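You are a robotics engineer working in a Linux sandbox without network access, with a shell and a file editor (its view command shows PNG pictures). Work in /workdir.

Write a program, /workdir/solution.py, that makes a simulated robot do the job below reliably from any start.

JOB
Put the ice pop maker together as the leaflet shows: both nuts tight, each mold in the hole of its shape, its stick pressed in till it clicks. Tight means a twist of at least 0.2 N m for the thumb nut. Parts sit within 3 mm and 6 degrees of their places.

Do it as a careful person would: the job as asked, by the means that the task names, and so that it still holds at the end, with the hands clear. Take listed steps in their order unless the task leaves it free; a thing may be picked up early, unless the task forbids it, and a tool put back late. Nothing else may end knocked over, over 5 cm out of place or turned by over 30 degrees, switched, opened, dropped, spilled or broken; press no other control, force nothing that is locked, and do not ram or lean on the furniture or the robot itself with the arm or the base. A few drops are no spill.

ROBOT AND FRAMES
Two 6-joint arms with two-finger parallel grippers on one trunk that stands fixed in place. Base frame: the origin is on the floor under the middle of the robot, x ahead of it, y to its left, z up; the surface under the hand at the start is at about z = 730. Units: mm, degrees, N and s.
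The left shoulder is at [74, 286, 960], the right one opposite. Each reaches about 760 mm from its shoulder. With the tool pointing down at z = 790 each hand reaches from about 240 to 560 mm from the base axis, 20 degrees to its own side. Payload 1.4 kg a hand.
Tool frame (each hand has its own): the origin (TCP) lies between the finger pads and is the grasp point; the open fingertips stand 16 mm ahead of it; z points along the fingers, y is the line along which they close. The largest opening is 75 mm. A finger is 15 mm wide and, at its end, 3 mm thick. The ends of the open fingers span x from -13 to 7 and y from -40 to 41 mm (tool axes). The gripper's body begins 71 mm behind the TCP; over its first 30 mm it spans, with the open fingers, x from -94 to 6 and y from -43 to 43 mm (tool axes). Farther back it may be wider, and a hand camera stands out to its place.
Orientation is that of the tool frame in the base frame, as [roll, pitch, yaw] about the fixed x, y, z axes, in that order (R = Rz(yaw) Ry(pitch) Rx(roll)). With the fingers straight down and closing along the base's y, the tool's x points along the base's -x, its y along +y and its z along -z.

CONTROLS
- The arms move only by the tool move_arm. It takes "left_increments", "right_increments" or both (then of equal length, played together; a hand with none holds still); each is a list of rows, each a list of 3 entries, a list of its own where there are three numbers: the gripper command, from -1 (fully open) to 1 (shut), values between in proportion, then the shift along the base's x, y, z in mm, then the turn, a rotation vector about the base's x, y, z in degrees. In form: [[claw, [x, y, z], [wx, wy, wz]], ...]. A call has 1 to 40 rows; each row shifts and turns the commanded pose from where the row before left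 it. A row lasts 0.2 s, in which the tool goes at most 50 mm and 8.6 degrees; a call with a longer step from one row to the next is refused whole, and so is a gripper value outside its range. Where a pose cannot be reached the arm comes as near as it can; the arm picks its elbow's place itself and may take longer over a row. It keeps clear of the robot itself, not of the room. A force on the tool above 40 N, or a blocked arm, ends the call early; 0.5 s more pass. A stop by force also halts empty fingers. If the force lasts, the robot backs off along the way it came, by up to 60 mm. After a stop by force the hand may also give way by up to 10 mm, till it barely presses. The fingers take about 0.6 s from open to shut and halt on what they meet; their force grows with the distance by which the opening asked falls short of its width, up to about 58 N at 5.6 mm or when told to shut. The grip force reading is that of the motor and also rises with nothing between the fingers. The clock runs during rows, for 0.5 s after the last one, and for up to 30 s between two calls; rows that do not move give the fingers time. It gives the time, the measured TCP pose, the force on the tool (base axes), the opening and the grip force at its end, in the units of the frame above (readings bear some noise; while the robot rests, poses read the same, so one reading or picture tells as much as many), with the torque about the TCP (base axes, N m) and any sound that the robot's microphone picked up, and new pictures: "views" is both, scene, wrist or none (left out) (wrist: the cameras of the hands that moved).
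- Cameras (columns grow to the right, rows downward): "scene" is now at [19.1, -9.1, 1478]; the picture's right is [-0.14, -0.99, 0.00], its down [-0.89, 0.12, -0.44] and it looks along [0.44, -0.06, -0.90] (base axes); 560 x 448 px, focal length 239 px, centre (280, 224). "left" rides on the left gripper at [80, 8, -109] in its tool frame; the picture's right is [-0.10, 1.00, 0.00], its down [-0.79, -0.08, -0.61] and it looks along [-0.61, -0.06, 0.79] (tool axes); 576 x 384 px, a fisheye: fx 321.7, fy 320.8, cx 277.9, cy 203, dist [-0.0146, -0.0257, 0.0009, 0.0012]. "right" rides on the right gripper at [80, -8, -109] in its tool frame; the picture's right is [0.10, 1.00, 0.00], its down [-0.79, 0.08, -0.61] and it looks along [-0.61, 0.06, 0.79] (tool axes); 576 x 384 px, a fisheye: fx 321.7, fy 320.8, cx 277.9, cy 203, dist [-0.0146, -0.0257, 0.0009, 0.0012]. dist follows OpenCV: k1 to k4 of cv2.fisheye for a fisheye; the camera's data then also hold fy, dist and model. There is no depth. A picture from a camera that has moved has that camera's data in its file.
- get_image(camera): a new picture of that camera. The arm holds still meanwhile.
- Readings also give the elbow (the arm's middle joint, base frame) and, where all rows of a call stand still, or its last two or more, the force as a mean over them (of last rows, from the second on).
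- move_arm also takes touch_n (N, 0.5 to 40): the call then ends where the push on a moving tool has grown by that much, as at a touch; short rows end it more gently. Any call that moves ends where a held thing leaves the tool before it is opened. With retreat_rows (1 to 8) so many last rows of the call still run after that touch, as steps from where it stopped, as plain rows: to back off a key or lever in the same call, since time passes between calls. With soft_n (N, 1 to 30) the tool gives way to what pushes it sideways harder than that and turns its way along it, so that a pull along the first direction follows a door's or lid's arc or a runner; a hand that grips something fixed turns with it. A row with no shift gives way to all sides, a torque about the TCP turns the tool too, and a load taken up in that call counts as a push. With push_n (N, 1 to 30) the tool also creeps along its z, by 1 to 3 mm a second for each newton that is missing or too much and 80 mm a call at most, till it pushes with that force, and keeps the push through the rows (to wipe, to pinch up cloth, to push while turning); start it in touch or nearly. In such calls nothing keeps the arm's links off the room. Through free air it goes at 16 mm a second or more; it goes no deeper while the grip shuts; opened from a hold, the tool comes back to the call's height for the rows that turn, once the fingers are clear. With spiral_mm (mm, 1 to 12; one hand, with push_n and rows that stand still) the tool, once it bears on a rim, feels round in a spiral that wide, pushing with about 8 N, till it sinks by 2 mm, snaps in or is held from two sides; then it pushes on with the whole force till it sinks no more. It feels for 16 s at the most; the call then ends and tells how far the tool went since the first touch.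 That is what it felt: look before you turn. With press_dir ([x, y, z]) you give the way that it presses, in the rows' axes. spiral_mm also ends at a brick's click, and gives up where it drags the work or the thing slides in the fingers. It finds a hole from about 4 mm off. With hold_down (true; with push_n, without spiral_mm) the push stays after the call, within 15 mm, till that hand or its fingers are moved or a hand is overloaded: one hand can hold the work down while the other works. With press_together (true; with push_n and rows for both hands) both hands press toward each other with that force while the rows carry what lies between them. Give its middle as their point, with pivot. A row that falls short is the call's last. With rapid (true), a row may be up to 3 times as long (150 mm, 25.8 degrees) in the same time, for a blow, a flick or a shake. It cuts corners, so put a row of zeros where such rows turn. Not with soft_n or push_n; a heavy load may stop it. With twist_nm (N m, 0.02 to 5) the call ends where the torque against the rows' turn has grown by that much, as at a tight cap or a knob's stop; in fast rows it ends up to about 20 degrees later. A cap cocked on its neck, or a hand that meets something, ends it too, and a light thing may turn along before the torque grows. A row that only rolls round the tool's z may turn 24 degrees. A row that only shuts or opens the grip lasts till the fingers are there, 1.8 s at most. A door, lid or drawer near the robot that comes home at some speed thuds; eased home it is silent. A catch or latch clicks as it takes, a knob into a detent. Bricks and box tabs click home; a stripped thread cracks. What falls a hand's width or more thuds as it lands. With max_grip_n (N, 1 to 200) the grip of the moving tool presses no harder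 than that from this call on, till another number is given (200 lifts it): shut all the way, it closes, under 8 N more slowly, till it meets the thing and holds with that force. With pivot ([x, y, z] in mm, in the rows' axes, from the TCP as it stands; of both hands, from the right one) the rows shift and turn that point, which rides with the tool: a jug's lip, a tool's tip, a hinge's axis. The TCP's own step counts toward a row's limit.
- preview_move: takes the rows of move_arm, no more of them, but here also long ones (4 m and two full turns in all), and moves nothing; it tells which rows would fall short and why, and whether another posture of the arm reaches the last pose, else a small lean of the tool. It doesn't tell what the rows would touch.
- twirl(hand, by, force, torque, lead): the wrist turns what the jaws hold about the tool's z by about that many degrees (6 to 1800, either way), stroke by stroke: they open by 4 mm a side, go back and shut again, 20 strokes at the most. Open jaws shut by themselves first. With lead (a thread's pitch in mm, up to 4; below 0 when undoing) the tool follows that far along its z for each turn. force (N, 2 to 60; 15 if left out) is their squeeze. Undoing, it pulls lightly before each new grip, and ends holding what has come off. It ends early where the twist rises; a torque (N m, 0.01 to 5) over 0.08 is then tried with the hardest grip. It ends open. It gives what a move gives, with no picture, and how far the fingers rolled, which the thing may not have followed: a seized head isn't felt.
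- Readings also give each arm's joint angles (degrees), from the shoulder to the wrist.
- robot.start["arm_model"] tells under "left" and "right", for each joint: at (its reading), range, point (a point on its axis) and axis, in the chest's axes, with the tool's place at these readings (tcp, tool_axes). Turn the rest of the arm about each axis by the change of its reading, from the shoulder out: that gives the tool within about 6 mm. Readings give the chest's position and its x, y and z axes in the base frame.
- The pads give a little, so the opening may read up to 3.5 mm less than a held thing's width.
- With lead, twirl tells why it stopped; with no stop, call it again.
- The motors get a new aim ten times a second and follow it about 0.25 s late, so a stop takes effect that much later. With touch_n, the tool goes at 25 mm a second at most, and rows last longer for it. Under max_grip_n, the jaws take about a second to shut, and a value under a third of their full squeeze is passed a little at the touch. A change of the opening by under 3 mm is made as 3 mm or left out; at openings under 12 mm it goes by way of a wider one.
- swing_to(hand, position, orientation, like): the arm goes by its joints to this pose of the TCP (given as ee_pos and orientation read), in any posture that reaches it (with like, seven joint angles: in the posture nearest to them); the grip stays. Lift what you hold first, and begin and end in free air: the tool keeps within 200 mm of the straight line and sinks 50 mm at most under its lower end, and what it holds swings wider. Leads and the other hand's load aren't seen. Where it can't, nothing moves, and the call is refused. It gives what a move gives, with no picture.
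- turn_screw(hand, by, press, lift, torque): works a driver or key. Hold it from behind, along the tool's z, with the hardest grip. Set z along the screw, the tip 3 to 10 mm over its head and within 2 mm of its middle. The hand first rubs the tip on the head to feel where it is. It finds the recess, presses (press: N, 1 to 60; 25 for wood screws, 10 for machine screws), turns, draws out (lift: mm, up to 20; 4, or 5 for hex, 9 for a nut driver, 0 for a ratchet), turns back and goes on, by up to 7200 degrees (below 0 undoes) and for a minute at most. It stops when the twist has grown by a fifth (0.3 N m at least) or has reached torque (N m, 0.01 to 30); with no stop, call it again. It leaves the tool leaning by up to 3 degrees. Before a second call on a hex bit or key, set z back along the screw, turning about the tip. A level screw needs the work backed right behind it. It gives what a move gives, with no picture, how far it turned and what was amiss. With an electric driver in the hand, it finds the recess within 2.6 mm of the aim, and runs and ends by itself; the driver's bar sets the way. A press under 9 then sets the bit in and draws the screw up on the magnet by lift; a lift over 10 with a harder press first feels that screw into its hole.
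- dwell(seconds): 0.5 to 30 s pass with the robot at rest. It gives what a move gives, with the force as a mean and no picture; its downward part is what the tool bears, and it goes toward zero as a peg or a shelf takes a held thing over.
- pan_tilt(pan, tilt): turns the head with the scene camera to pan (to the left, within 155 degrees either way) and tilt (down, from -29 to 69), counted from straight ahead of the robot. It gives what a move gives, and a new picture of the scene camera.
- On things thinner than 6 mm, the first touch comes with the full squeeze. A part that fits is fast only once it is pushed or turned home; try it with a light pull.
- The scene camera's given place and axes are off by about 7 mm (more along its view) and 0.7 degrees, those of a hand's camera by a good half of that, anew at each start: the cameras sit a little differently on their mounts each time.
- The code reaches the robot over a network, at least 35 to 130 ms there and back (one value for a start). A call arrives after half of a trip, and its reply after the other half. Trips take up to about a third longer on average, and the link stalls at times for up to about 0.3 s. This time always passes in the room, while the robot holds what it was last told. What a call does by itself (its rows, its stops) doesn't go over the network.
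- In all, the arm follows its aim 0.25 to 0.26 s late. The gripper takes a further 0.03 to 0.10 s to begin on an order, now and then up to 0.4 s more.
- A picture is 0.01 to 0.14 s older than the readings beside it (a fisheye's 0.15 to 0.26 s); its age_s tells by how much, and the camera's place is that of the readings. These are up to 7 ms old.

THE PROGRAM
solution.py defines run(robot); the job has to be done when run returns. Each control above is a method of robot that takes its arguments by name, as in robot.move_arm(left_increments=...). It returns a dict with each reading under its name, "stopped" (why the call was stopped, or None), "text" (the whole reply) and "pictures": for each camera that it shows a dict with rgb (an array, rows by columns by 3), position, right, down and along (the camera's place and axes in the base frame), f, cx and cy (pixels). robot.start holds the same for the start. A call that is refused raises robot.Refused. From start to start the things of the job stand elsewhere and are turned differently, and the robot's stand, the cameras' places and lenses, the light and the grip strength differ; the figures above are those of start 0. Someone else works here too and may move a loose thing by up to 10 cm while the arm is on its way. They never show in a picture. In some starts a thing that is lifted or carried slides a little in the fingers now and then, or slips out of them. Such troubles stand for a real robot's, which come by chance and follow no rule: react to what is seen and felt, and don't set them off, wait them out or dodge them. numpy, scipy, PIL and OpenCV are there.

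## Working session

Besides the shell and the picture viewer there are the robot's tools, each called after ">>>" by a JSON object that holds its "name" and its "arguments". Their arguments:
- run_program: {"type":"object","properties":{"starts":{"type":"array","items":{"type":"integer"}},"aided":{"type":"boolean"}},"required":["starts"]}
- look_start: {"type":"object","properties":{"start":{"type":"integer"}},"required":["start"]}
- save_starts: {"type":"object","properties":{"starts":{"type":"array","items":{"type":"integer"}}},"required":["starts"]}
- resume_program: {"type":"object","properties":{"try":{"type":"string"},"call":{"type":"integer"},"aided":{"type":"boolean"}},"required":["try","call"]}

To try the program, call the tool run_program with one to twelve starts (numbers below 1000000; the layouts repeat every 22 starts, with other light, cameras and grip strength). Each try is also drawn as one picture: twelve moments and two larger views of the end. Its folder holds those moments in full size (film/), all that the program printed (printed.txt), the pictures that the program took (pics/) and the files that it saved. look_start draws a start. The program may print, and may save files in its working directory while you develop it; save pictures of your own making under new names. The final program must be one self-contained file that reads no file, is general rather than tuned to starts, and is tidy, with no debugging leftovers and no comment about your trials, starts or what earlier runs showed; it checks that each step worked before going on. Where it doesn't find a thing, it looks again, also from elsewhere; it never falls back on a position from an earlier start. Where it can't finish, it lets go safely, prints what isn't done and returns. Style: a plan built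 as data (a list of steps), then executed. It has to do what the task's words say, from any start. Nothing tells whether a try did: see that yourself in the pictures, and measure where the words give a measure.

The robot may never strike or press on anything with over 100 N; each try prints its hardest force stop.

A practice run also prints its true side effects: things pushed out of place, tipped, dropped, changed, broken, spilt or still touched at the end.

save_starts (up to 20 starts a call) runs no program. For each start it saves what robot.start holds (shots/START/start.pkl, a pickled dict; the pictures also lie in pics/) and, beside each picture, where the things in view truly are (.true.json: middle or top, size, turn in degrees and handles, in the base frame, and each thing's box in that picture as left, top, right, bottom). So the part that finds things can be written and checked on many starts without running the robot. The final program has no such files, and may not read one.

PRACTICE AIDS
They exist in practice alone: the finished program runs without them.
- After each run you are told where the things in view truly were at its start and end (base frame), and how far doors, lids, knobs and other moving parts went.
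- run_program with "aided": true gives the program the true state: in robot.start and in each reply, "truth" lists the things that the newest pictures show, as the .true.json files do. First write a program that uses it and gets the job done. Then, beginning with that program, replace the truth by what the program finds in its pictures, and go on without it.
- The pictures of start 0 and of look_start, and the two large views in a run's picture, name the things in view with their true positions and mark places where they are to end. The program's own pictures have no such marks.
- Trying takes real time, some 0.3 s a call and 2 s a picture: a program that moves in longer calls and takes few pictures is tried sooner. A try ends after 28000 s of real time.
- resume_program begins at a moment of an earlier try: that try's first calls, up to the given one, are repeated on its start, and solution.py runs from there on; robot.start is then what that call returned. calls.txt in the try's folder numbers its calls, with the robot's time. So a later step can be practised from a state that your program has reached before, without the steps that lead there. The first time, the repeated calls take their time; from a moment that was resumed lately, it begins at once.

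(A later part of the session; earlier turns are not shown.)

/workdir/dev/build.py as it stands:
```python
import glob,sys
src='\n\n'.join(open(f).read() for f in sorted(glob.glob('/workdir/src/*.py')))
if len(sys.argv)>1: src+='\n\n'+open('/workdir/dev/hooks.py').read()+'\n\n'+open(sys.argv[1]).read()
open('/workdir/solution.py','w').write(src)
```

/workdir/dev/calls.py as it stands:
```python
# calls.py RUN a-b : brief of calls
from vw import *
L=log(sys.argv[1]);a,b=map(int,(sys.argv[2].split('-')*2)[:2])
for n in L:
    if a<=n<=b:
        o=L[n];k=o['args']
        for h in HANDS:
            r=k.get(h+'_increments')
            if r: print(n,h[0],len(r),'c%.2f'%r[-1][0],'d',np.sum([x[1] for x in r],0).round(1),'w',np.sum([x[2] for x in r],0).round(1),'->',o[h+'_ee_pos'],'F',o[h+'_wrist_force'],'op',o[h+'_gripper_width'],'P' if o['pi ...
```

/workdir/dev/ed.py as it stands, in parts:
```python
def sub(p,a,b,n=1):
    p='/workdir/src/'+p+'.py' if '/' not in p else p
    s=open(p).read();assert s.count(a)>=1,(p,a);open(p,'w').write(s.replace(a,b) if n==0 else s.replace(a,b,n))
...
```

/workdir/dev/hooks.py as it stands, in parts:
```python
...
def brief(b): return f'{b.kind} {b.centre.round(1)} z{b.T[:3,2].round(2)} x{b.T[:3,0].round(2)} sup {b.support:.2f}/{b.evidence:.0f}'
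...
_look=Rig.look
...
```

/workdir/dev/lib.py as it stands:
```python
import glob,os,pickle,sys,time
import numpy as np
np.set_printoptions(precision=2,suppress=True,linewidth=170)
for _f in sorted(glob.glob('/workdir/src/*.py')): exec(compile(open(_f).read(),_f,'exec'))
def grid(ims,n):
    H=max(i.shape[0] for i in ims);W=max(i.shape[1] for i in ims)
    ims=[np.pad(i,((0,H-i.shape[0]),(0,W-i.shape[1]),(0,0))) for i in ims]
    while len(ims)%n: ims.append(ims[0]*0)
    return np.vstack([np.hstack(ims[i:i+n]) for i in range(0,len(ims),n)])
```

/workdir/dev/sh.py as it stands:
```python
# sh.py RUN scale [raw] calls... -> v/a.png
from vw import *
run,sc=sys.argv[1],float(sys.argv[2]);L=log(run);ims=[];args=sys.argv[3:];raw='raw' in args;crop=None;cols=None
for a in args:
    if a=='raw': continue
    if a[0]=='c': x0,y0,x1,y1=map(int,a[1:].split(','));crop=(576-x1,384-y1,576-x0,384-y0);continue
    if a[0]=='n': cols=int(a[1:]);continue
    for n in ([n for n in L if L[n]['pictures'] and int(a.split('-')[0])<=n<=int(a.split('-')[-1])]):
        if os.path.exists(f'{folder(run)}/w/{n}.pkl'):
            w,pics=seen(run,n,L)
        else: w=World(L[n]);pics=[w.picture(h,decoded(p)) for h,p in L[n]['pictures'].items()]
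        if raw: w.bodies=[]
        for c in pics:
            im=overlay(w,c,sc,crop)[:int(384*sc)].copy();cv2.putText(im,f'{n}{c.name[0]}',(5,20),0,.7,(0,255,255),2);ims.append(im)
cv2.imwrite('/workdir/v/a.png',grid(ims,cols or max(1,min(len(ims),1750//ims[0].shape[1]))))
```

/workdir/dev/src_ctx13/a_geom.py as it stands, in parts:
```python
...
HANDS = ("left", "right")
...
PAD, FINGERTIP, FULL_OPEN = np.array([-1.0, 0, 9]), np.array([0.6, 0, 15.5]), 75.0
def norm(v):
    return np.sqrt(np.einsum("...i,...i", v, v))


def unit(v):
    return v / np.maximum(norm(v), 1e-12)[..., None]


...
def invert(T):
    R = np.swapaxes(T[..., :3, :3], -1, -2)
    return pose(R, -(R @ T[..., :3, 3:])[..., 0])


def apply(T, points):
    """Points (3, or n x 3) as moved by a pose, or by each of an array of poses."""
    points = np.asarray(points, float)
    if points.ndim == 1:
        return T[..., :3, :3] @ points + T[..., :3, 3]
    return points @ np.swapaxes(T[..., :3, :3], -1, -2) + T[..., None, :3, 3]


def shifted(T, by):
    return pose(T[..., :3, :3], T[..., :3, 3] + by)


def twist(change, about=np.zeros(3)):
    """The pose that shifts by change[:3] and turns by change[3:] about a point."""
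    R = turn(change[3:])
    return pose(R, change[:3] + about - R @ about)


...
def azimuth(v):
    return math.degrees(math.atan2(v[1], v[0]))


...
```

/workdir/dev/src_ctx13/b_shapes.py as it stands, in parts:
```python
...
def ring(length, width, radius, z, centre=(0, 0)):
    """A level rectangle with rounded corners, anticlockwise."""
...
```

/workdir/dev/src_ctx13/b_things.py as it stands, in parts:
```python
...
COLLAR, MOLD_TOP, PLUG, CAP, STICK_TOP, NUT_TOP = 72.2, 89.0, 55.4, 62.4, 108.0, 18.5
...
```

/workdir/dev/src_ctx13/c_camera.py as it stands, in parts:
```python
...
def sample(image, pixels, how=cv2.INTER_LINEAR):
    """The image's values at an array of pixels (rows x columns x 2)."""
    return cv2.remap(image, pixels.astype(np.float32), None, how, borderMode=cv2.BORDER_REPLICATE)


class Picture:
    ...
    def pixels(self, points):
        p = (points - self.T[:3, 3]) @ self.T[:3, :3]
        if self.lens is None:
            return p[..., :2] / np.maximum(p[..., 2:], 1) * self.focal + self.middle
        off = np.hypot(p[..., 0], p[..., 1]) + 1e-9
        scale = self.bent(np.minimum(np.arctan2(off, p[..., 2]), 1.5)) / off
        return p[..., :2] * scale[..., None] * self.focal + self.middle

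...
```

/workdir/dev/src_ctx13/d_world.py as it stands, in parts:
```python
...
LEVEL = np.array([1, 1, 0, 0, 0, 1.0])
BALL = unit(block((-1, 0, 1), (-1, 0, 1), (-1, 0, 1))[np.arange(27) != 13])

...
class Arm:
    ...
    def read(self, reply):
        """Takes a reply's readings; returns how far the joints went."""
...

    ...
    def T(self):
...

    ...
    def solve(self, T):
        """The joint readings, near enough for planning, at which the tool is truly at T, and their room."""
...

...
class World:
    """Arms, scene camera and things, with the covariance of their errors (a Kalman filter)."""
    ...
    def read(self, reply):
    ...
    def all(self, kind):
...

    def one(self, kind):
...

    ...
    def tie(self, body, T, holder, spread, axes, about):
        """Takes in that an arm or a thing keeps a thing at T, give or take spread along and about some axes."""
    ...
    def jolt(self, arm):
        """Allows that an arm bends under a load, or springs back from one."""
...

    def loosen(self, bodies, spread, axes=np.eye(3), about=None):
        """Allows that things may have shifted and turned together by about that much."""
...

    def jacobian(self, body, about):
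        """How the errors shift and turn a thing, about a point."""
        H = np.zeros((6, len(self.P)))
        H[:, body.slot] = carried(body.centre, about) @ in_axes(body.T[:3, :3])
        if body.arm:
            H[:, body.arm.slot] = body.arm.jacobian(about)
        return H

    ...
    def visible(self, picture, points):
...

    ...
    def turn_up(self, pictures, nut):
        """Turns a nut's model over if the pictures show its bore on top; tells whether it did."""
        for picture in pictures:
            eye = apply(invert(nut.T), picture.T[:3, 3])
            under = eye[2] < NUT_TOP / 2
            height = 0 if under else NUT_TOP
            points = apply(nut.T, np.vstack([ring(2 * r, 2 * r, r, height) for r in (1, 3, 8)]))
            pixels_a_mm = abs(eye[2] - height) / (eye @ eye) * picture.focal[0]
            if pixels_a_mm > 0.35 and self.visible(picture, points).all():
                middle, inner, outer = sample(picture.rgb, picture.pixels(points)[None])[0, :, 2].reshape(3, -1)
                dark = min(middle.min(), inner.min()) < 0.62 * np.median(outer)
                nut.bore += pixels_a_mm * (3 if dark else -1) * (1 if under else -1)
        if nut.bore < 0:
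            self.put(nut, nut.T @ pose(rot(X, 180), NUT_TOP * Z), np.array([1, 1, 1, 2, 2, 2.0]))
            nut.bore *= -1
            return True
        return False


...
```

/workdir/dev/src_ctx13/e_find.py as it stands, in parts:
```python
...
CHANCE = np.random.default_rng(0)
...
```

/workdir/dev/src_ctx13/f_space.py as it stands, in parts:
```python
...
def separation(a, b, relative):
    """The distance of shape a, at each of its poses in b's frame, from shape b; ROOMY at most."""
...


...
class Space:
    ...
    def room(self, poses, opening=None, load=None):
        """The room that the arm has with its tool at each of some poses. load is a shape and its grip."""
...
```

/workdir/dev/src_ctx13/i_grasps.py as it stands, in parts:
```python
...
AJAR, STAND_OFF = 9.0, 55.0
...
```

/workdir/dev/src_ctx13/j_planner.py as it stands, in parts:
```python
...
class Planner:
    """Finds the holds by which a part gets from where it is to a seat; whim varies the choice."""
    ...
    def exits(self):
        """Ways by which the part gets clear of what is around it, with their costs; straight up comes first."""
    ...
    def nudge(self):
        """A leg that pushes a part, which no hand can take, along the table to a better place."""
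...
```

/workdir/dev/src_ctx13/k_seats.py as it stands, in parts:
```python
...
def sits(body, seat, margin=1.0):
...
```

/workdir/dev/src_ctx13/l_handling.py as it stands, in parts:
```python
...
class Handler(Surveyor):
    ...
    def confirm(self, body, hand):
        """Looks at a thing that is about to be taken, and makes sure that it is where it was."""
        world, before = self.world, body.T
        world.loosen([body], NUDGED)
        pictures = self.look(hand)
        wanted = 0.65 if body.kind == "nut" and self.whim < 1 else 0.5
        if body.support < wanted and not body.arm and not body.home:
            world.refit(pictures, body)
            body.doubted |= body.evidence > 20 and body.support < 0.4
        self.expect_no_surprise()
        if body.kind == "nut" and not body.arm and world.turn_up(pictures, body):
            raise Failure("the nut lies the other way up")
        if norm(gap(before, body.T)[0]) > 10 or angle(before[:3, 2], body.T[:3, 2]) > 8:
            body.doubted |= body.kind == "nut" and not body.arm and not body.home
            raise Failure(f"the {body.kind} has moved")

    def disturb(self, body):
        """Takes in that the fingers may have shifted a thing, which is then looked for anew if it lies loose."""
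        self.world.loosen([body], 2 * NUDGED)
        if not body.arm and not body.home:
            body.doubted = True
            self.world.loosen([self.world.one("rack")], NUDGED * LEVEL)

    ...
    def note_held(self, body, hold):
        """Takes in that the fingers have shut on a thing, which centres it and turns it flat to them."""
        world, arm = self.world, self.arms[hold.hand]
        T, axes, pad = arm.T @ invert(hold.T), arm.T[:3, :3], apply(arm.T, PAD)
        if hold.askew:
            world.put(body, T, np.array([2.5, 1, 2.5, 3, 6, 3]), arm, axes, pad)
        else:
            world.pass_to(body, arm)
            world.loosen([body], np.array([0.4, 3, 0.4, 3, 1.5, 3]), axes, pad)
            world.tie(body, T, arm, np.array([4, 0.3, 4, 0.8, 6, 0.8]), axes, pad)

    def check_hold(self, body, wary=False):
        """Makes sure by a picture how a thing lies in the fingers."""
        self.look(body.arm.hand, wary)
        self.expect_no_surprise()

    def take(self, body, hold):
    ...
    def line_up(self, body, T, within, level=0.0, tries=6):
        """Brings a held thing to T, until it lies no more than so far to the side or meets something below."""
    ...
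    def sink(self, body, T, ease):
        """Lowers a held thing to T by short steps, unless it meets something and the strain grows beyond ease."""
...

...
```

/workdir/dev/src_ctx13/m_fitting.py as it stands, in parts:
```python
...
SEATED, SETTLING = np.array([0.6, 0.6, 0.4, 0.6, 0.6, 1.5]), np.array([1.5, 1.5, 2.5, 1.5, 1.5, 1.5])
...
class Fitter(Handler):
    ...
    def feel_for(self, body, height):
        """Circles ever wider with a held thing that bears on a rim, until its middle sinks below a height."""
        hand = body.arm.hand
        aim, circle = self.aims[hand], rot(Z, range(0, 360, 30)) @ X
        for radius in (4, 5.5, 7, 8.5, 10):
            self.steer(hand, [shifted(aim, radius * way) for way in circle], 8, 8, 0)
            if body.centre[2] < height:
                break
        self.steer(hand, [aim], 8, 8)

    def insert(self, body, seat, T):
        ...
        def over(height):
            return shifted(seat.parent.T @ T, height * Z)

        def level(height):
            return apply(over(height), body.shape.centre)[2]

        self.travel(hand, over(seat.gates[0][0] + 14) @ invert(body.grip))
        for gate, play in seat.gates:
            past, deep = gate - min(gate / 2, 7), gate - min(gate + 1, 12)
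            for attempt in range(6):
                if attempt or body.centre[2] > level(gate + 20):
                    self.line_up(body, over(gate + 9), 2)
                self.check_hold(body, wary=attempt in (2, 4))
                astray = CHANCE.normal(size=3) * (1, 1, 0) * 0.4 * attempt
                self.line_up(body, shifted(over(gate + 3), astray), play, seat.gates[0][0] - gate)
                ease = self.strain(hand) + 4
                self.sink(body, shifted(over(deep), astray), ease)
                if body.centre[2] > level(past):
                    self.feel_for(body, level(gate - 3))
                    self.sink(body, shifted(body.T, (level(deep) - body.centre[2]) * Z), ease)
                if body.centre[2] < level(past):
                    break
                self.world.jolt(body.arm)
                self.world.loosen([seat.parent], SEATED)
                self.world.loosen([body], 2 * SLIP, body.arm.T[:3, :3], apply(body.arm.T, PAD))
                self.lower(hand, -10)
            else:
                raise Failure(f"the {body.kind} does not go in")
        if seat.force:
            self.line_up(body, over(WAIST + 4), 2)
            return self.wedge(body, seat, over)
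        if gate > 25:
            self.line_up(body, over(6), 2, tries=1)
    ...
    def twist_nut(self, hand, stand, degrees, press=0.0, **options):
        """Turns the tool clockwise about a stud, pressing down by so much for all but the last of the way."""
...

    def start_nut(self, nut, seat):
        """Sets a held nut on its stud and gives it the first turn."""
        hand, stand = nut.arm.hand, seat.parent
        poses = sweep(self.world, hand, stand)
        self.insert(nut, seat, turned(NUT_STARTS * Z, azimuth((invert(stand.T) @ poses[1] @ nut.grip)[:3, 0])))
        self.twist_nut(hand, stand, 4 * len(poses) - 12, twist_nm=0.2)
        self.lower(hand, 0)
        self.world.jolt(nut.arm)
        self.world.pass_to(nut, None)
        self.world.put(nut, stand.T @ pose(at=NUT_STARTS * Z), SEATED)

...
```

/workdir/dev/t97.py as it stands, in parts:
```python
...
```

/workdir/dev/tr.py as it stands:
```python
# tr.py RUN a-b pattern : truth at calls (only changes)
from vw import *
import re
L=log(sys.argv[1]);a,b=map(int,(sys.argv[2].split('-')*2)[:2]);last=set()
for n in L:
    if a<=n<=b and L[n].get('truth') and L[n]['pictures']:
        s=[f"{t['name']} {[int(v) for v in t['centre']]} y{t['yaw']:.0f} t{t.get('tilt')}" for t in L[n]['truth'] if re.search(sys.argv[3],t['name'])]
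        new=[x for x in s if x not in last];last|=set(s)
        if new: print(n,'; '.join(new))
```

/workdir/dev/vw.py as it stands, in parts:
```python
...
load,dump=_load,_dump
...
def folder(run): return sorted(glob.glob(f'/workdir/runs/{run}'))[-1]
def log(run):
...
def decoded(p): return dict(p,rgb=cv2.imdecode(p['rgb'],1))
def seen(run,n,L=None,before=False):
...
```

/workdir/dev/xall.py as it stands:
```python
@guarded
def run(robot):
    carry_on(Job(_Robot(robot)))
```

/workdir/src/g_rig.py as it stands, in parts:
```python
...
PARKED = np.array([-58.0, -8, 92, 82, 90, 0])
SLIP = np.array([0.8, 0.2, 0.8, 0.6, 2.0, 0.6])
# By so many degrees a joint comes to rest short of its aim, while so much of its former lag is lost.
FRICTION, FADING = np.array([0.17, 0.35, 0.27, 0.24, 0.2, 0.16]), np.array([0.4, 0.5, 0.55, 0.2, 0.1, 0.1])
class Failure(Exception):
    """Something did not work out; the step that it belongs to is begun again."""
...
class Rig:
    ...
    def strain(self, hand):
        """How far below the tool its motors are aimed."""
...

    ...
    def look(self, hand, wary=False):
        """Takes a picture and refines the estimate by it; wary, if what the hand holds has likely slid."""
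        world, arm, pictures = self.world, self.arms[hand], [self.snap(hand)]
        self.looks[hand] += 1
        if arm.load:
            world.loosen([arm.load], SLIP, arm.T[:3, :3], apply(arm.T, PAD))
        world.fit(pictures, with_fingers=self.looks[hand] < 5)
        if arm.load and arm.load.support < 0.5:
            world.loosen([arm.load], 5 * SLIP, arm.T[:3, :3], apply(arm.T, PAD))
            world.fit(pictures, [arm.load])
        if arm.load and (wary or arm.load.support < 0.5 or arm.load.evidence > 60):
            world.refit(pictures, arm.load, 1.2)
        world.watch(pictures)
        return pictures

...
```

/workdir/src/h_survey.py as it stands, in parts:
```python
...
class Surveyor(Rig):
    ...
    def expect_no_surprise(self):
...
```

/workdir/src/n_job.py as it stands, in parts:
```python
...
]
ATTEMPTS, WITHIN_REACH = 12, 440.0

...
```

>>> {"name": "resume_program", "arguments": {"try": "038_start30", "call": 188, "aided": true}}

```text
start 30: the program ran to its end; ended at 405 s after 14 calls; force stops 0; side effects: pop nut is still touched; picture: runs/039_start30/film.png
truly, at the start (base frame, mm): freezer base middle [490.0, 35.0, 747.0], turned -90.0 degrees; end stand middle [440.0, -350.0, 782.0], turned -90.0 degrees; end stand middle [535.0, -350.0, 782.0], turned -90.0 degrees; mold plate middle [440.0, 410.0, 761.0], turned 0.0 degrees; round mold middle [350.0, 300.0, 782.0], turned 0.0 degrees; round mold middle [350.0, 238.0, 782.0], turned 0.0 degrees; square mold middle [440.0, 300.0, 782.0], turned 0.0 degrees; square mold middle [421.0, 220.0, 782.0], turned -73.0 degrees; flat mold middle [530.0, 300.0, 782.0], turned 0.0 degrees; flat mold middle [530.0, 238.0, 782.0], turned 0.0 degrees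; thumb nut middle [353.0, -359.0, 747.0], turned -146.0 degrees; thumb nut middle [436.0, -310.0, 747.0], turned 97.0 degrees; round pop stick middle [440.0, -180.0, 800.0], turned -90.0 degrees; round pop stick middle [365.0, -255.0, 800.0], turned -90.0 degrees; square pop stick middle [281.0, -170.0, 752.0], turned 132.0 degrees; flat pop stick middle [272.0, -248.0, 750.0], turned 17.0 degrees
truly, at the end (base frame, mm): freezer base middle [454.0, 37.0, 747.0], turned -89.0 degrees; end stand middle [456.0, -81.0, 794.0], turned -89.0 degrees; end stand middle [452.0, 155.0, 794.0], turned -89.0 degrees; mold plate middle [454.0, 36.0, 831.0], turned -89.0 degrees; round mold middle [350.0, 300.0, 782.0], turned 0.0 degrees; round mold middle [350.0, 238.0, 782.0], turned 0.0 degrees; square mold middle [440.0, 300.0, 782.0], turned 0.0 degrees; square mold middle [421.0, 220.0, 782.0], turned -73.0 degrees; flat mold middle [530.0, 300.0, 782.0], turned 0.0 degrees; flat mold middle [530.0, 238.0, 782.0], turned 0.0 degrees; thumb nut middle [451.0, -82.0, 848.0], turned 72.0 degrees; round pop stick middle [440.0, -180.0, 800.0], turned -90.0 degrees; round pop stick middle [365.0, -255.0, 800.0], turned -90.0 degrees; square pop stick middle [527.0, -300.0, 760.0], turned 138.0 degrees; square pop stick middle [281.0, -170.0, 752.0], turned 132.0 degrees; flat pop stick middle [271.0, -248.0, 750.0], turned 17.0 degrees
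rim [2.3 6.1 0.1] [-2.0, -1.1, 2.1] 383.4
  spiral [1.5 5.3 2.3] [-2.8, 0.4, 6.0] 400.6 ['chest axes: [[1.0, 0.0, 0.0001], [0.0, 1.0, 0.0], [-0.0001, 0.0, 1.0]]', 'head pan, tilt: [0.1, 60.1]']
  seen [2.  6.7 2.7] [('freezer base', [454.0, 37.0, 747.0], 0), ('mold plate', [454.0, 35.0, 832.0], 0), ('thumb nut', [457.0, -79.0, 848.0], 3), ('thumb nut', [436.0, -310.0, 747.0], 0)]
  lifted 0.7 [-0.7, -0.9, -0.6] [('mold plate', [454.0, 36.0, 831.0], 0), ('thumb nut', [451.0, -82.0, 848.0], 1), ('thumb nut', [436.0, -310.0, 747.0], 0)]
```

```bash
cd /workdir/dev; python3 build.py /workdir/dev/xall.py; cat > t100.py <<'EOF'
from vw import *
for run in sys.argv[1:]:
    L=log(run);s=''
    for n in sorted(L):
        if not os.path.exists(f'{folder(run)}/w/{n}.pkl'): continue
        w=load(f'{folder(run)}/w/{n}.pkl');nut=[x for x in w.all('nut') if x.arm]
        if not nut: continue
        nut=nut[0];w,pics=seen(run,n,L);nut=[x for x in w.all('nut') if x.arm][0]
        for picture in pics:
            eye = apply(invert(nut.T), picture.T[:3, 3])
            under = eye[2] < NUT_TOP / 2
            height = 0 if under else NUT_TOP
            points = apply(nut.T, np.vstack([ring(2 * r, 2 * r, r, height) for r in (1, 3, 8)]))
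            pixels_a_mm = abs(eye[2] - height) / (eye @ eye) * picture.focal[0]
            if pixels_a_mm > 0.35 and w.visible(picture, points).all():
                middle, inner, outer = sample(picture.rgb, picture.pixels(points)[None])[0, :, 2].reshape(3, -1)
                r=min(middle.min(), inner.min())/np.median(outer)
                s+=f' {n}{"U" if under else ""}:{r:.2f}' if r<.85 or under else ' .'
            else: s+=' x'
    print(run[4:],s)
EOF
python3 t100.py $(ls ../runs | grep -E '^03[78]'); cat > t101.py <<'EOF'
from vw import *
j=load('/workdir/runs/038_start27/w/job565.pkl');w=j.world
nut=[n for n in w.all('nut') if not n.home][0];print(brief(nut))
for b in w.bodies:
    if b is not nut:
        d=separation(nut.shape,b.shape,(invert(b.T)@nut.T)[None])[0]
        if d<30: print(brief(b),d.round(1))
p=Planner(w,nut);print([(round(c,1),np.round(x[-1])) for c,x in itertools.islice(p.exits(),5)])
for h in HANDS:
    e=p.every;poses=nut.T@e.poses;sl=w.arms[h].solve(poses)[1];ok=sl>4
    print(h,ok.sum(),np.sort(p.spaces[h].room(poses[ok],e.widths[ok]+AJAR))[-5:].round(1) if ok.any() else '')
print(p.nudge())
EOF
python3 t101.py; python3 sh.py 038_start27 1.1 n3 550-565
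```

```text
start41  . . . . . . . . . .
start67  . . . . . .
start69  . . x x . .
start24  . . . . . . . . . . . .
start26  . . . . . .
start27  . . . . . x x x x 270:0.49 272:0.40 284:0.35 296:0.38 310:0.42 324:0.40 336:0.39 349:0.40 369U:0.41 371U:0.33 x x x . . . . . . . . . . . . .
start28  . . . . . 287:0.80 .
start29  . . . . . .
start30  . . . . . . . . . .
start32  . . . . . .
start33 
start40  . . . . . . .
start42  . . . . . . .
nut [435.1 144.2 744.2] z[ 0.16  0.38 -0.91] x[-0.06 -0.92 -0.39] sup 0.72/67
base [441.9 -14.4 747.2] z[ 0. -0.  1.] x[0. 1. 0.] sup 0.82/101 4.6
board [392.1 295.6 739.2] z[-0. -0.  1.] x[ 1. -0.  0.] sup 0.79/162 0.5
flat mold [482.1 188.6 782.1] z[-0.  0.  1.] x[-1.    0.01 -0.  ] sup 0.70/25 29.1
stand [442.3 102.9 792.7] z[ 0.   -0.02  1.  ] x[-0.    1.    0.02] sup 0.00/0 17.5
[(np.float64(0.1), array([ 0.,  0., 95.])), (np.float64(0.5), array([ 0.,  0., 59.])), (np.float64(0.5), array([ 0., 21., 59.])), (np.float64(0.5), array([21.,  0., 59.])), (np.float64(0.5), array([-21.,   0.,  59.]))]
left 177 [-12.3 -12.3 -12.3 -12.3 -12.3]
right 124 [-14.7 -14.3 -14.2 -14.2 -13.7]
None
```

View /workdir/v/a.png

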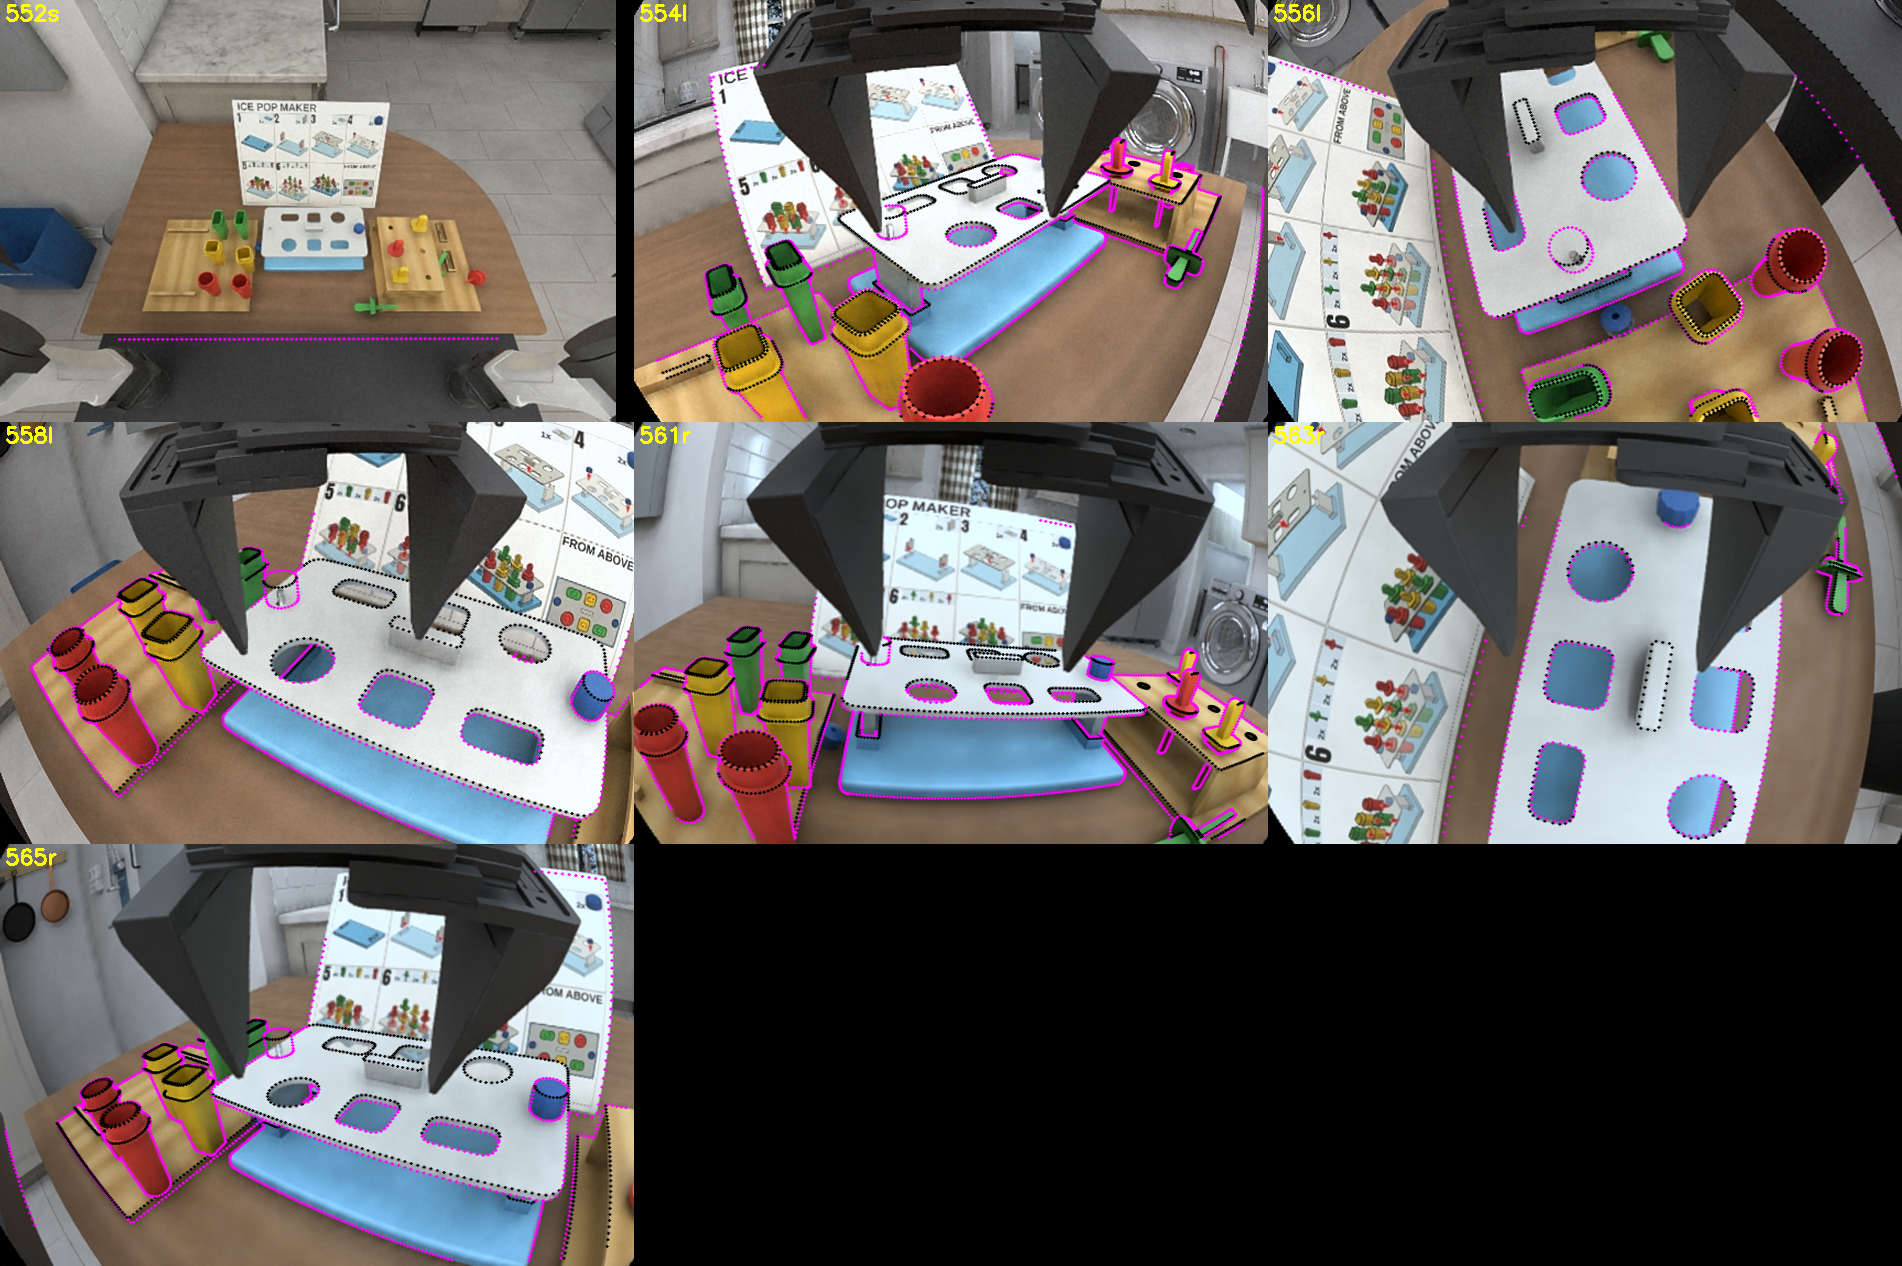

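```bash
cd /workdir/dev; cp lib.py lib_old.py; cat > e1.py <<'EOF'
from ed import *
sub('g_rig','SLIP = np.array([0.8, 0.2, 0.8, 0.6, 2.0, 0.6])\n','')
sub('d_world','''BALL = unit(''','''SLIP = np.array([0.8, 0.2, 0.8, 0.6, 2.0, 0.6])
BALL = unit(''')
sub('d_world','''    def jacobian(self, body, about):''','''    def slip(self, body, amount=1):
        """Allows that a held thing has slid in the fingers; a stand's wide faces keep it flat to them."""
        spread = SLIP * (1, 1, 1, 0.15, 1, 0.15) if body.kind == "stand" else SLIP
        self.loosen([body], amount * spread, body.arm.T[:3, :3], apply(body.arm.T, PAD))

    def jacobian(self, body, about):''')
sub('g_rig','world.loosen([arm.load], SLIP, arm.T[:3, :3], apply(arm.T, PAD))','world.slip(arm.load)')
sub('g_rig','world.loosen([arm.load], 5 * SLIP, arm.T[:3, :3], apply(arm.T, PAD))','world.slip(arm.load, 5)')
sub('m_fitting','self.world.loosen([body], 2 * SLIP, body.arm.T[:3, :3], apply(body.arm.T, PAD))','self.world.slip(body, 2)')
sub('l_handling','np.array([4, 0.3, 4, 0.8, 6, 0.8])','np.array([4, 0.3, 4, 0.4, 6, 0.4])')
sub('d_world','''np.array([1, 1, 1, 2, 2, 2.0]))
            nut.bore''','''np.array([1, 1, 1, 2, 2, 2.0]), nut.arm)
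            nut.bore''')
sub('l_handling','''        if body.kind == "nut" and not body.arm and world.turn_up(pictures, body):
            raise Failure("the nut lies the other way up")
''','''        self.check_bore(body, pictures)
''')
sub('l_handling','''    def disturb(self, body):''','''    def check_bore(self, body, pictures):
        if body.kind == "nut" and self.world.turn_up(pictures, body):
            raise Failure("the nut is the other way up")

    def disturb(self, body):''')
sub('l_handling','''        self.look(body.arm.hand, wary)
        self.expect_no_surprise()
''','''        pictures = self.look(body.arm.hand, wary)
        self.expect_no_surprise()
        self.check_bore(body, pictures)
''')
sub('m_fitting','''        for radius in (4, 5.5, 7, 8.5, 10):
''','''        for radius in (3, 4.5) if body.kind == "nut" else (4, 5.5, 7, 8.5, 10):  # A stud sways along with a nut.
''')
sub('m_fitting','''            for attempt in range(6):
''','''            for attempt in range(10 if body.kind == "nut" else 6):
''')
sub('m_fitting','''                astray = CHANCE.normal(size=3) * (1, 1, 0) * 0.4 * attempt
                self.line_up(body, shifted(over(gate + 3), astray), play, seat.gates[0][0] - gate)
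                ease = self.strain(hand) + 4
                self.sink(body, shifted(over(deep), astray), ease)
''','''                astray = CHANCE.normal(size=6) * (1, 1, 0, 0, 0, 30 / body.shape.radius) * 0.4 * (attempt % 6)
                self.line_up(body, over(gate + 3) @ twist(astray), play, seat.gates[0][0] - gate)
                ease = self.strain(hand) + 4
                self.sink(body, over(deep) @ twist(astray), ease)
''')
sub('m_fitting','''        self.twist_nut(hand, stand, 4 * len(poses) - 12, twist_nm=0.2)
''','''        if not sits(nut, seat, 1.3):
            raise Failure("the nut has gone down beside the stud")
        self.twist_nut(hand, stand, 4 * len(poses) - 12, twist_nm=0.2)
''')
sub('n_job','ATTEMPTS, WITHIN_REACH = 12, 440.0','ATTEMPTS, WITHIN_REACH = 18, 440.0')
EOF
PYTHONPATH=. python3 e1.py; python3 build.py /workdir/dev/xall.py; grep -n "def twist" -A8 ../src/a_geom.py
cat > t102.py <<'EOF'
from vw import *
import re
MODE=sys.argv[1]
if MODE=='old':
    World.slip=lambda s,b,k=1:s.loosen([b],k*SLIP,b.arm.T[:3,:3],apply(b.arm.T,PAD))
tot=[]
for run in sys.argv[2:]:
    L=log(run);t=open(folder(run)+'/out.txt').read();s=''
    for m in re.finditer(r'pinch stand.*?\[(\d+)\] take ->.*?(?:\[(\d+)\] insert ->|\[(\d+)\] lay_aside)',t,re.S):
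        a,b=int(m[1]),int(m[2] or m[3]);w=load(f'{folder(run)}/w/{a}_before.pkl')[0]
        st=[x for x in w.all('stand') if x.arm][0];arm=st.arm
        if MODE!='old': w.tie(st,st.T,arm,np.array([40,3,40,.46,60,.46]),arm.T[:3,:3],apply(arm.T,PAD))
        j=object.__new__(Job);j.world=w;j.arms=w.arms;j.looks={h:9 for h in HANDS};k=0
        for n in range(a,min(b,a+150)+1):
            if n>a: w.read(L[n])
            if arm.hand not in L[n]['pictures']: continue
            if k>1: w.jolt(arm);w.loosen([w.one('base')],SEATED);w.slip(st,2)
            j.snap=lambda h:w.picture(h,decoded(L[n]['pictures'][h]));_look(j,arm.hand);k+=1
            ts=min([x for x in L[n]['truth'] if 'stand' in x['name']],key=lambda x:norm(x['centre']-st.centre),default=None)
            tb=[x for x in L[n]['truth'] if 'base' in x['name']]
            if k>1 and ts and tb:
                base=w.one('base');e=(st.centre-ts['centre'])-(base.centre-tb[0]['centre']);y=(azimuth(st.T[:3,0])-ts['yaw']-azimuth(base.T[:3,0])+tb[0]['yaw']+45)%90-45
                tot.append([*e[:2],y]);s+=f' {e[0]:.0f},{e[1]:.0f},y{y:.0f}'
        s+=' |'
    print(run[4:],s[:200]);del L
print(np.sqrt(np.mean(np.square(tot),0)))
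EOF
sed -i 's/^__all__.*/__all__=[k for k in globals() if k[:2]!="__"]/' vw.py
R=$(ls ../runs | grep -E '^03[78]'); export OMP_NUM_THREADS=1 OPENBLAS_NUM_THREADS=1; (python3 t102.py old $R > /tmp/a.txt 2>&1 & python3 t102.py new $R > /tmp/b.txt 2>&1; wait); cat /tmp/a.txt /tmp/b.txt
```

```text
86:def twist(change, about=np.zeros(3)):
87-    """The pose that shifts by change[:3] and turns by change[3:] about a point."""
88-    R = turn(change[3:])
89-    return pose(R, change[:3] + about - R @ about)
90-
91-
92-def carried(change_about, about):
93-    """The matrix that restates a small shift and turn about one point as one about another."""
94-    return np.block([[np.eye(3), skew(change_about - about) * RAD], [np.zeros((3, 3)), np.eye(3)]])
start41  2,0,y-0 | -1,1,y0 |
start67  -1,-0,y-1 | -0,-1,y-1 |
start69  -1,-0,y-1 | 2,-1,y-1 |
start24  -1,0,y-0 | -1,-0,y-0 | -2,1,y0 |
start26  2,0,y1 2,0,y1 | 2,0,y0 |
start27  0,-0,y-0 -0,-0,y-0 | 0,0,y1 |
start28  1,1,y-0 2,0,y-0 | -0,1,y-0 |
start29  -1,-1,y-1 -3,-1,y-0 -2,-1,y-2 | 2,0,y-1 |
start30  1,1,y-0 1,0,y-0 2,0,y-1 | -0,0,y0 |
start32  0,3,y-0 -32,-22,y3 5,8,y-1 -1,3,y6 3,4,y7 3,4,y7 | 1,1,y-0 |
start33 
start40  -3,-0,y0 | 1,-0,y1 -1,-0,y-1 |
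start42  -1,-0,y0 -2,0,y-0 -1,0,y0 -2,0,y0 -2,-1,y-0 -2,-0,y-1 -3,-0,y0 -4,0,y-1 -4,1,y0 -5,1,y1 -6,1,y1 | 0,0,y-0 | 6,1,y-0 3,2,y0 | 0,0,y-0 |
[4.99 3.43 1.81]
start41  2,0,y0 | -1,1,y0 |
start67  2,0,y-1 | -0,-1,y-1 |
start69  -1,0,y-0 | 2,-1,y-0 |
start24  -1,0,y-1 | -1,-0,y-0 | -2,0,y-0 |
start26  1,-0,y-0 2,0,y-0 | 2,0,y0 |
start27  0,0,y-0 0,-0,y-0 | 0,0,y1 |
start28  1,1,y-0 2,0,y-0 | -0,1,y-0 |
start29  -1,-1,y-1 -3,-1,y-0 -2,-0,y-1 | 2,0,y-1 |
start30  1,0,y-0 1,0,y-0 3,0,y-1 | -0,0,y0 |
start32  0,3,y0 -32,-22,y3 6,8,y0 3,2,y2 4,2,y3 5,2,y4 | 1,1,y-0 |
start33 
start40  -4,-0,y0 | 1,-0,y0 -1,-0,y-1 |
start42  -1,-0,y0 -2,0,y0 -3,-0,y0 -2,0,y-0 -2,-1,y0 -2,-0,y-1 -3,-1,y0 -4,0,y-1 -4,1,y0 -5,0,y-0 -5,-0,y-1 | 0,0,y-0 | 5,1,y0 3,2,y0 | 0,0,y-0 |
[5.08 3.34 0.88]
```

```bash
cd /workdir/dev; cat > t103.py <<'EOF'
from vw import *
run='038_start42';L=log(run)
World.slip=lambda s,b,k=1:s.loosen([b],k*SLIP,b.arm.T[:3,:3],apply(b.arm.T,PAD))
def show(w,tag):
    st=[x for x in w.all('stand') if x.arm][0];G=invert(st.grip)
    print(tag,brief(st),'closing axis in stand',G[:3,1].round(3),'sd',np.sqrt(np.diag(w.P)[st.slot]).round(2))
for n in (43,45,53,65,81,94,110,124,140):
    w=load(f'{folder(run)}/w/{n}_before.pkl')[0]
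    j=object.__new__(Job);j.world=w;j.arms=w.arms;j.looks={h:9 for h in HANDS}
    j.snap=lambda h:w.picture(h,decoded(L[n]['pictures'][h]));_look(j,'right');show(w,f'{n} replay')
    show(load(f'{folder(run)}/w/{n}.pkl'),f'{n} real  ')
EOF
python3 t103.py | cut -c1-200
```

```text
43 replay stand [ 338.2 -497.3  808.3] z[-0.02 -0.01  1.  ] x[-0.    1.    0.01] sup 0.77/70 closing axis in stand [ 1.    0.01 -0.  ] sd [0.16 0.45 0.5  0.33 0.17 0.29]
43 real   stand [ 338.2 -497.3  808.3] z[-0.02 -0.01  1.  ] x[-0.    1.    0.01] sup 0.76/70 closing axis in stand [ 1.    0.01 -0.  ] sd [0.16 0.45 0.5  0.33 0.17 0.29]
45 replay stand [387.1   4.5 826.1] z[-0. -0.  1.] x[-0.01  1.    0.  ] sup 0.67/69 closing axis in stand [ 1.  0. -0.] sd [0.17 0.38 0.42 0.26 0.17 0.36]
45 real   stand [386.9   5.2 826.3] z[-0.   -0.01  1.  ] x[-0.04  1.    0.01] sup 0.68/69 closing axis in stand [ 1.   -0.03 -0.01] sd [0.16 0.4  0.45 0.28 0.17 0.31]
53 replay stand [388.1   4.3 819.8] z[-0.    0.01  1.  ] x[-0.02  1.   -0.01] sup 0.64/76 closing axis in stand [ 1.   -0.05 -0.  ] sd [0.2  0.46 0.54 0.3  0.18 0.37]
53 real   stand [388.2   3.5 819.5] z[-0.    0.01  1.  ] x[ 0.02  1.   -0.01] sup 0.65/72 closing axis in stand [ 1.   -0.01 -0.  ] sd [0.27 0.44 0.52 0.3  0.18 0.55]
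65 replay stand [387.2   2.  817.7] z[-0.    0.01  1.  ] x[ 0.    1.   -0.01] sup 0.69/69 closing axis in stand [ 1.   -0.01 -0.  ] sd [0.19 0.42 0.47 0.31 0.17 0.39]
65 real   stand [386.9   2.6 818.1] z[-0.01  0.01  1.  ] x[-0.03  1.   -0.01] sup 0.59/74 closing axis in stand [ 1.   -0.03 -0.01] sd [0.21 0.45 0.52 0.29 0.19 0.39]
81 replay stand [387.9   4.8 819.2] z[ 0.01 -0.    1.  ] x[-0.01  1.    0.  ] sup 0.71/77 closing axis in stand [ 1.   -0.05 -0.01] sd [0.18 0.42 0.48 0.29 0.17 0.3 ]
81 real   stand [387.8   4.8 819.3] z[ 0.01 -0.    1.  ] x[-0.01  1.    0.  ] sup 0.71/77 closing axis in stand [ 1.   -0.05 -0.01] sd [0.18 0.41 0.48 0.29 0.17 0.3 ]
94 replay stand [390.1   3.2 818.4] z[ 0. -0.  1.] x[0.01 1.   0.  ] sup 0.75/73 closing axis in stand [ 1.   -0.04 -0.01] sd [0.27 0.4  0.44 0.27 0.17 0.54]
94 real   stand [390.1   3.2 818.5] z[ 0. -0.  1.] x[0.01 1.   0.  ] sup 0.75/73 closing axis in stand [ 1.   -0.04 -0.01] sd [0.27 0.4  0.44 0.27 0.17 0.54]
110 replay stand [388.4   4.3 817.8] z[0.01 0.   1.  ] x[-0.03  1.   -0.  ] sup 0.69/77 closing axis in stand [ 1.   -0.07 -0.01] sd [0.19 0.44 0.5  0.3  0.17 0.31]
110 real   stand [388.4   4.3 817.8] z[0.01 0.   1.  ] x[-0.03  1.   -0.  ] sup 0.69/77 closing axis in stand [ 1.   -0.07 -0.01] sd [0.19 0.44 0.5  0.3  0.17 0.31]
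124 replay stand [388.6   6.6 821.7] z[ 0.01 -0.    1.  ] x[-0.07  1.    0.  ] sup 0.67/78 closing axis in stand [ 0.99 -0.14 -0.01] sd [0.17 0.51 0.59 0.34 0.17 0.26]
124 real   stand [388.8   6.6 821.5] z[ 0.01 -0.    1.  ] x[-0.07  1.    0.  ] sup 0.66/78 closing axis in stand [ 0.99 -0.14 -0.01] sd [0.17 0.51 0.59 0.35 0.17 0.26]
140 replay stand [388.3   5.4 818.2] z[0.01 0.   1.  ] x[-0.01  1.   -0.  ] sup 0.63/78 closing axis in stand [ 0.99 -0.14 -0.01] sd [0.18 0.6  0.73 0.36 0.18 0.26]
140 real   stand [388.3   5.4 818.2] z[0.01 0.   1.  ] x[-0.01  1.   -0.  ] sup 0.64/78 closing axis in stand [ 0.99 -0.14 -0.01] sd [0.18 0.6  0.73 0.36 0.17 0.26]
```

```bash
cd /workdir/dev; grep -A12 "stand does not sit" ../runs/038_start24/out.txt | cut -c1-150; python3 t97.py 038_start24 94-130 stand; python3 calls.py 038_start24 96-109; grep -A6 "stand does not sit" ../runs/038_start42/out.txt | cut -c1-150; python3 tr.py 038_start42 360-470 stand | cut -c1-150;python3 tr.py 038_start24 94-170 stand | cut -c1-150
```

```text
place right stand, attempt 1: the stand does not sit in its place
== [113] t=247.5 cpu=50 place right stand #1
  [113] pinch stand at [ 421. -179.  800.] right w12 z56 t2 c0.2 exit [ 0.  0. 25.]
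  [123] pinch -> opening 11.2
  [126] take -> sup 0.67/63 off plan [-0.8  0.7 -0.8 -0.1  0.1 -1. ]
  [126] insert t0
  [137] feel_for -> -4.6 [2.5, 0.1, -1.1]
  [138] insert -> [1.9 2.3 0.1]
  [146] set_in -> [ 0.3 -0.5  0.3] sup 0.85/65
== [146] t=291.9 cpu=52 place top plate #0
  [146] pinch plate at [441. 313. 761.] left w12 z16 t30 c1.8 exit [ 0.  0. 75.]
  [153] pinch -> opening 11.5
  [158] take -> sup 0.85/355 off plan [-0.1 -0.  -0.4 -0.  -0.   0.1]
94  stand* [1.  2.7 0.7] y-0.5 0.83/68 |
96  stand [ 0.7  2.4 -0.5] y-0.2 0.90/32 | stand* [-0.5  3.2  2.4] y0.0 0.85/66 |
109  stand [ 0.8  2.6 -0.5] y-0.2 0.89/56 | stand [-3.7  3.8  2.9] y0.4 0.75/85 |
111  stand [ 0.8  2.5 -0.6] y-0.2 0.88/53 | stand [-7.1  3.4  5.3] y0.6 0.76/67 |
113  stand [ 0.8  2.5 -0.7] y-0.2 0.86/53 | stand [-8.   3.3  6. ] y0.7 0.72/70 |
115  stand [ 0.8  2.5 -0.6] y-0.2 0.89/61 | stand [-3.3  3.6  4.8] y0.6 0.78/77 |
126  stand [ 0.8  2.4 -0.6] y-0.2 0.84/37 | stand* [-3.7  3.   4.8] y0.4 0.67/63 |
128  stand [ 0.8  2.4 -0.6] y-0.2 0.85/28 | stand* [-1.1  4.   1.2] y0.4 0.71/55 |
96 r 1 c1.00 d [0. 0. 0.] w [0. 0. 0.] -> [422.7, -180.2, 843.5] F [0.0, -0.1, 0.3] op 11.2 P  
97 r 4 c1.00 d [  2.3  -2.4 -12.6] w [-0.2  1.5 -1.3] -> [422.8, -182.6, 828.0] F [-1.4, 0.3, -0.2] op 11.2   
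98 r 2 c1.00 d [ 0.2  0.6 -0.5] w [ 0.3  0.2 -0.3] -> [424.1, -181.5, 828.1] F [-0.8, -0.6, -0.8] op 11.2   
99 r 2 c1.00 d [3.1 0.5 2.8] w [ 0.4 -0.8  0.5] -> [427.1, -181.6, 829.3] F [3.2, 1.3, 0.1] op 11.2   
100 r 2 c1.00 d [-3.   1.8 -0. ] w [-0.6  0.   0.7] -> [424.7, -181.2, 828.1] F [1.5, 0.4, -1.0] op 11.2   
101 r 2 c1.00 d [-1.3  1.5 -0.2] w [0.3 0.5 0.2] -> [423.2, -179.4, 828.1] F [-0.1, 0.7, 0.2] op 11.2   
102 r 2 c1.00 d [ 1.7 -2.6  0.4] w [ 0.4 -0.  -0.6] -> [424.7, -179.6, 829.2] F [0.5, 0.7, -0.1] op 11.2   
103 r 2 c1.00 d [ 2.1 -2.4  0.4] w [-0.3 -0.4 -0.3] -> [425.4, -182.1, 829.5] F [0.1, -0.2, -1.3] op 11.2   
104 r 6 c1.00 d [ -3.3   2.1 -11.3] w [-0.4  0.4  0.5] -> [426.1, -180.4, 821.0] F [-0.2, -0.8, -0.5] op 11.2   
105 r 5 c1.00 d [-0.8  0.6 -8.1] w [-0.2  0.3 -0.1] -> [426.1, -179.9, 814.1] F [0.3, -0.1, 0.8] op 11.2   
106 r 2 c1.00 d [0. 0. 0.] w [0. 0. 0.] -> [426.1, -179.9, 814.0] F [0.3, -0.7, 0.8] op 11.2   
107 r 2 c0.41 d [0. 0. 0.] w [0. 0. 0.] -> [425.9, -180.0, 813.6] F [-0.1, -0.5, 0.0] op 22.1   
108 r 8 c0.41 d [-11.7   1.3  52.4] w [ 0.1 -0.4 -0.1] -> [411.7, -179.3, 860.4] F [0.9, 0.3, -1.1] op 22.1   
109 r 1 c0.41 d [0. 0. 0.] w [0. 0. 0.] -> [411.7, -179.3, 860.4] F [-0.8, -0.2, -1.3] op 22.1 P  
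place left stand, attempt 4: the stand does not sit in its place
== [405] t=764.9 cpu=73 place left stand #4
  [405] pinch stand at [396.   3. 786.] left w12 z36 t13 c0.7 exit [ 0.  0. 35.]
  [414] pinch -> opening 11.2
  [417] take -> sup 0.79/66 off plan [-3.  -0.9 -2.4  0.5 -2.8 -0.1]
  [417] insert t12
  [427] feel_for -> -5.5 [1.7, -1.6, -1.3]
364 end stand [390, -233, 794] y-90 t0; end stand [435, -499, 836] y-90 t0
366 end stand [392, 6, 826] y-90 t1
385 end stand [388, 2, 822] y-90 t8
401 end stand [390, 3, 794] y-90 t0
417 end stand [389, 3, 828] y-90 t1
419 end stand [388, 3, 824] y-90 t1
433 end stand [390, 3, 794] y-89 t0
94 end stand [435, 55, 794] y-92 t0; end stand [531, -449, 807] y-90 t1
96 end stand [427, -182, 824] y-91 t1
109 end stand [429, -182, 794] y-92 t0
126 end stand [424, -183, 818] y-91 t1
128 end stand [431, -184, 816] y-92 t2
142 end stand [429, -181, 794] y-91 t0
```

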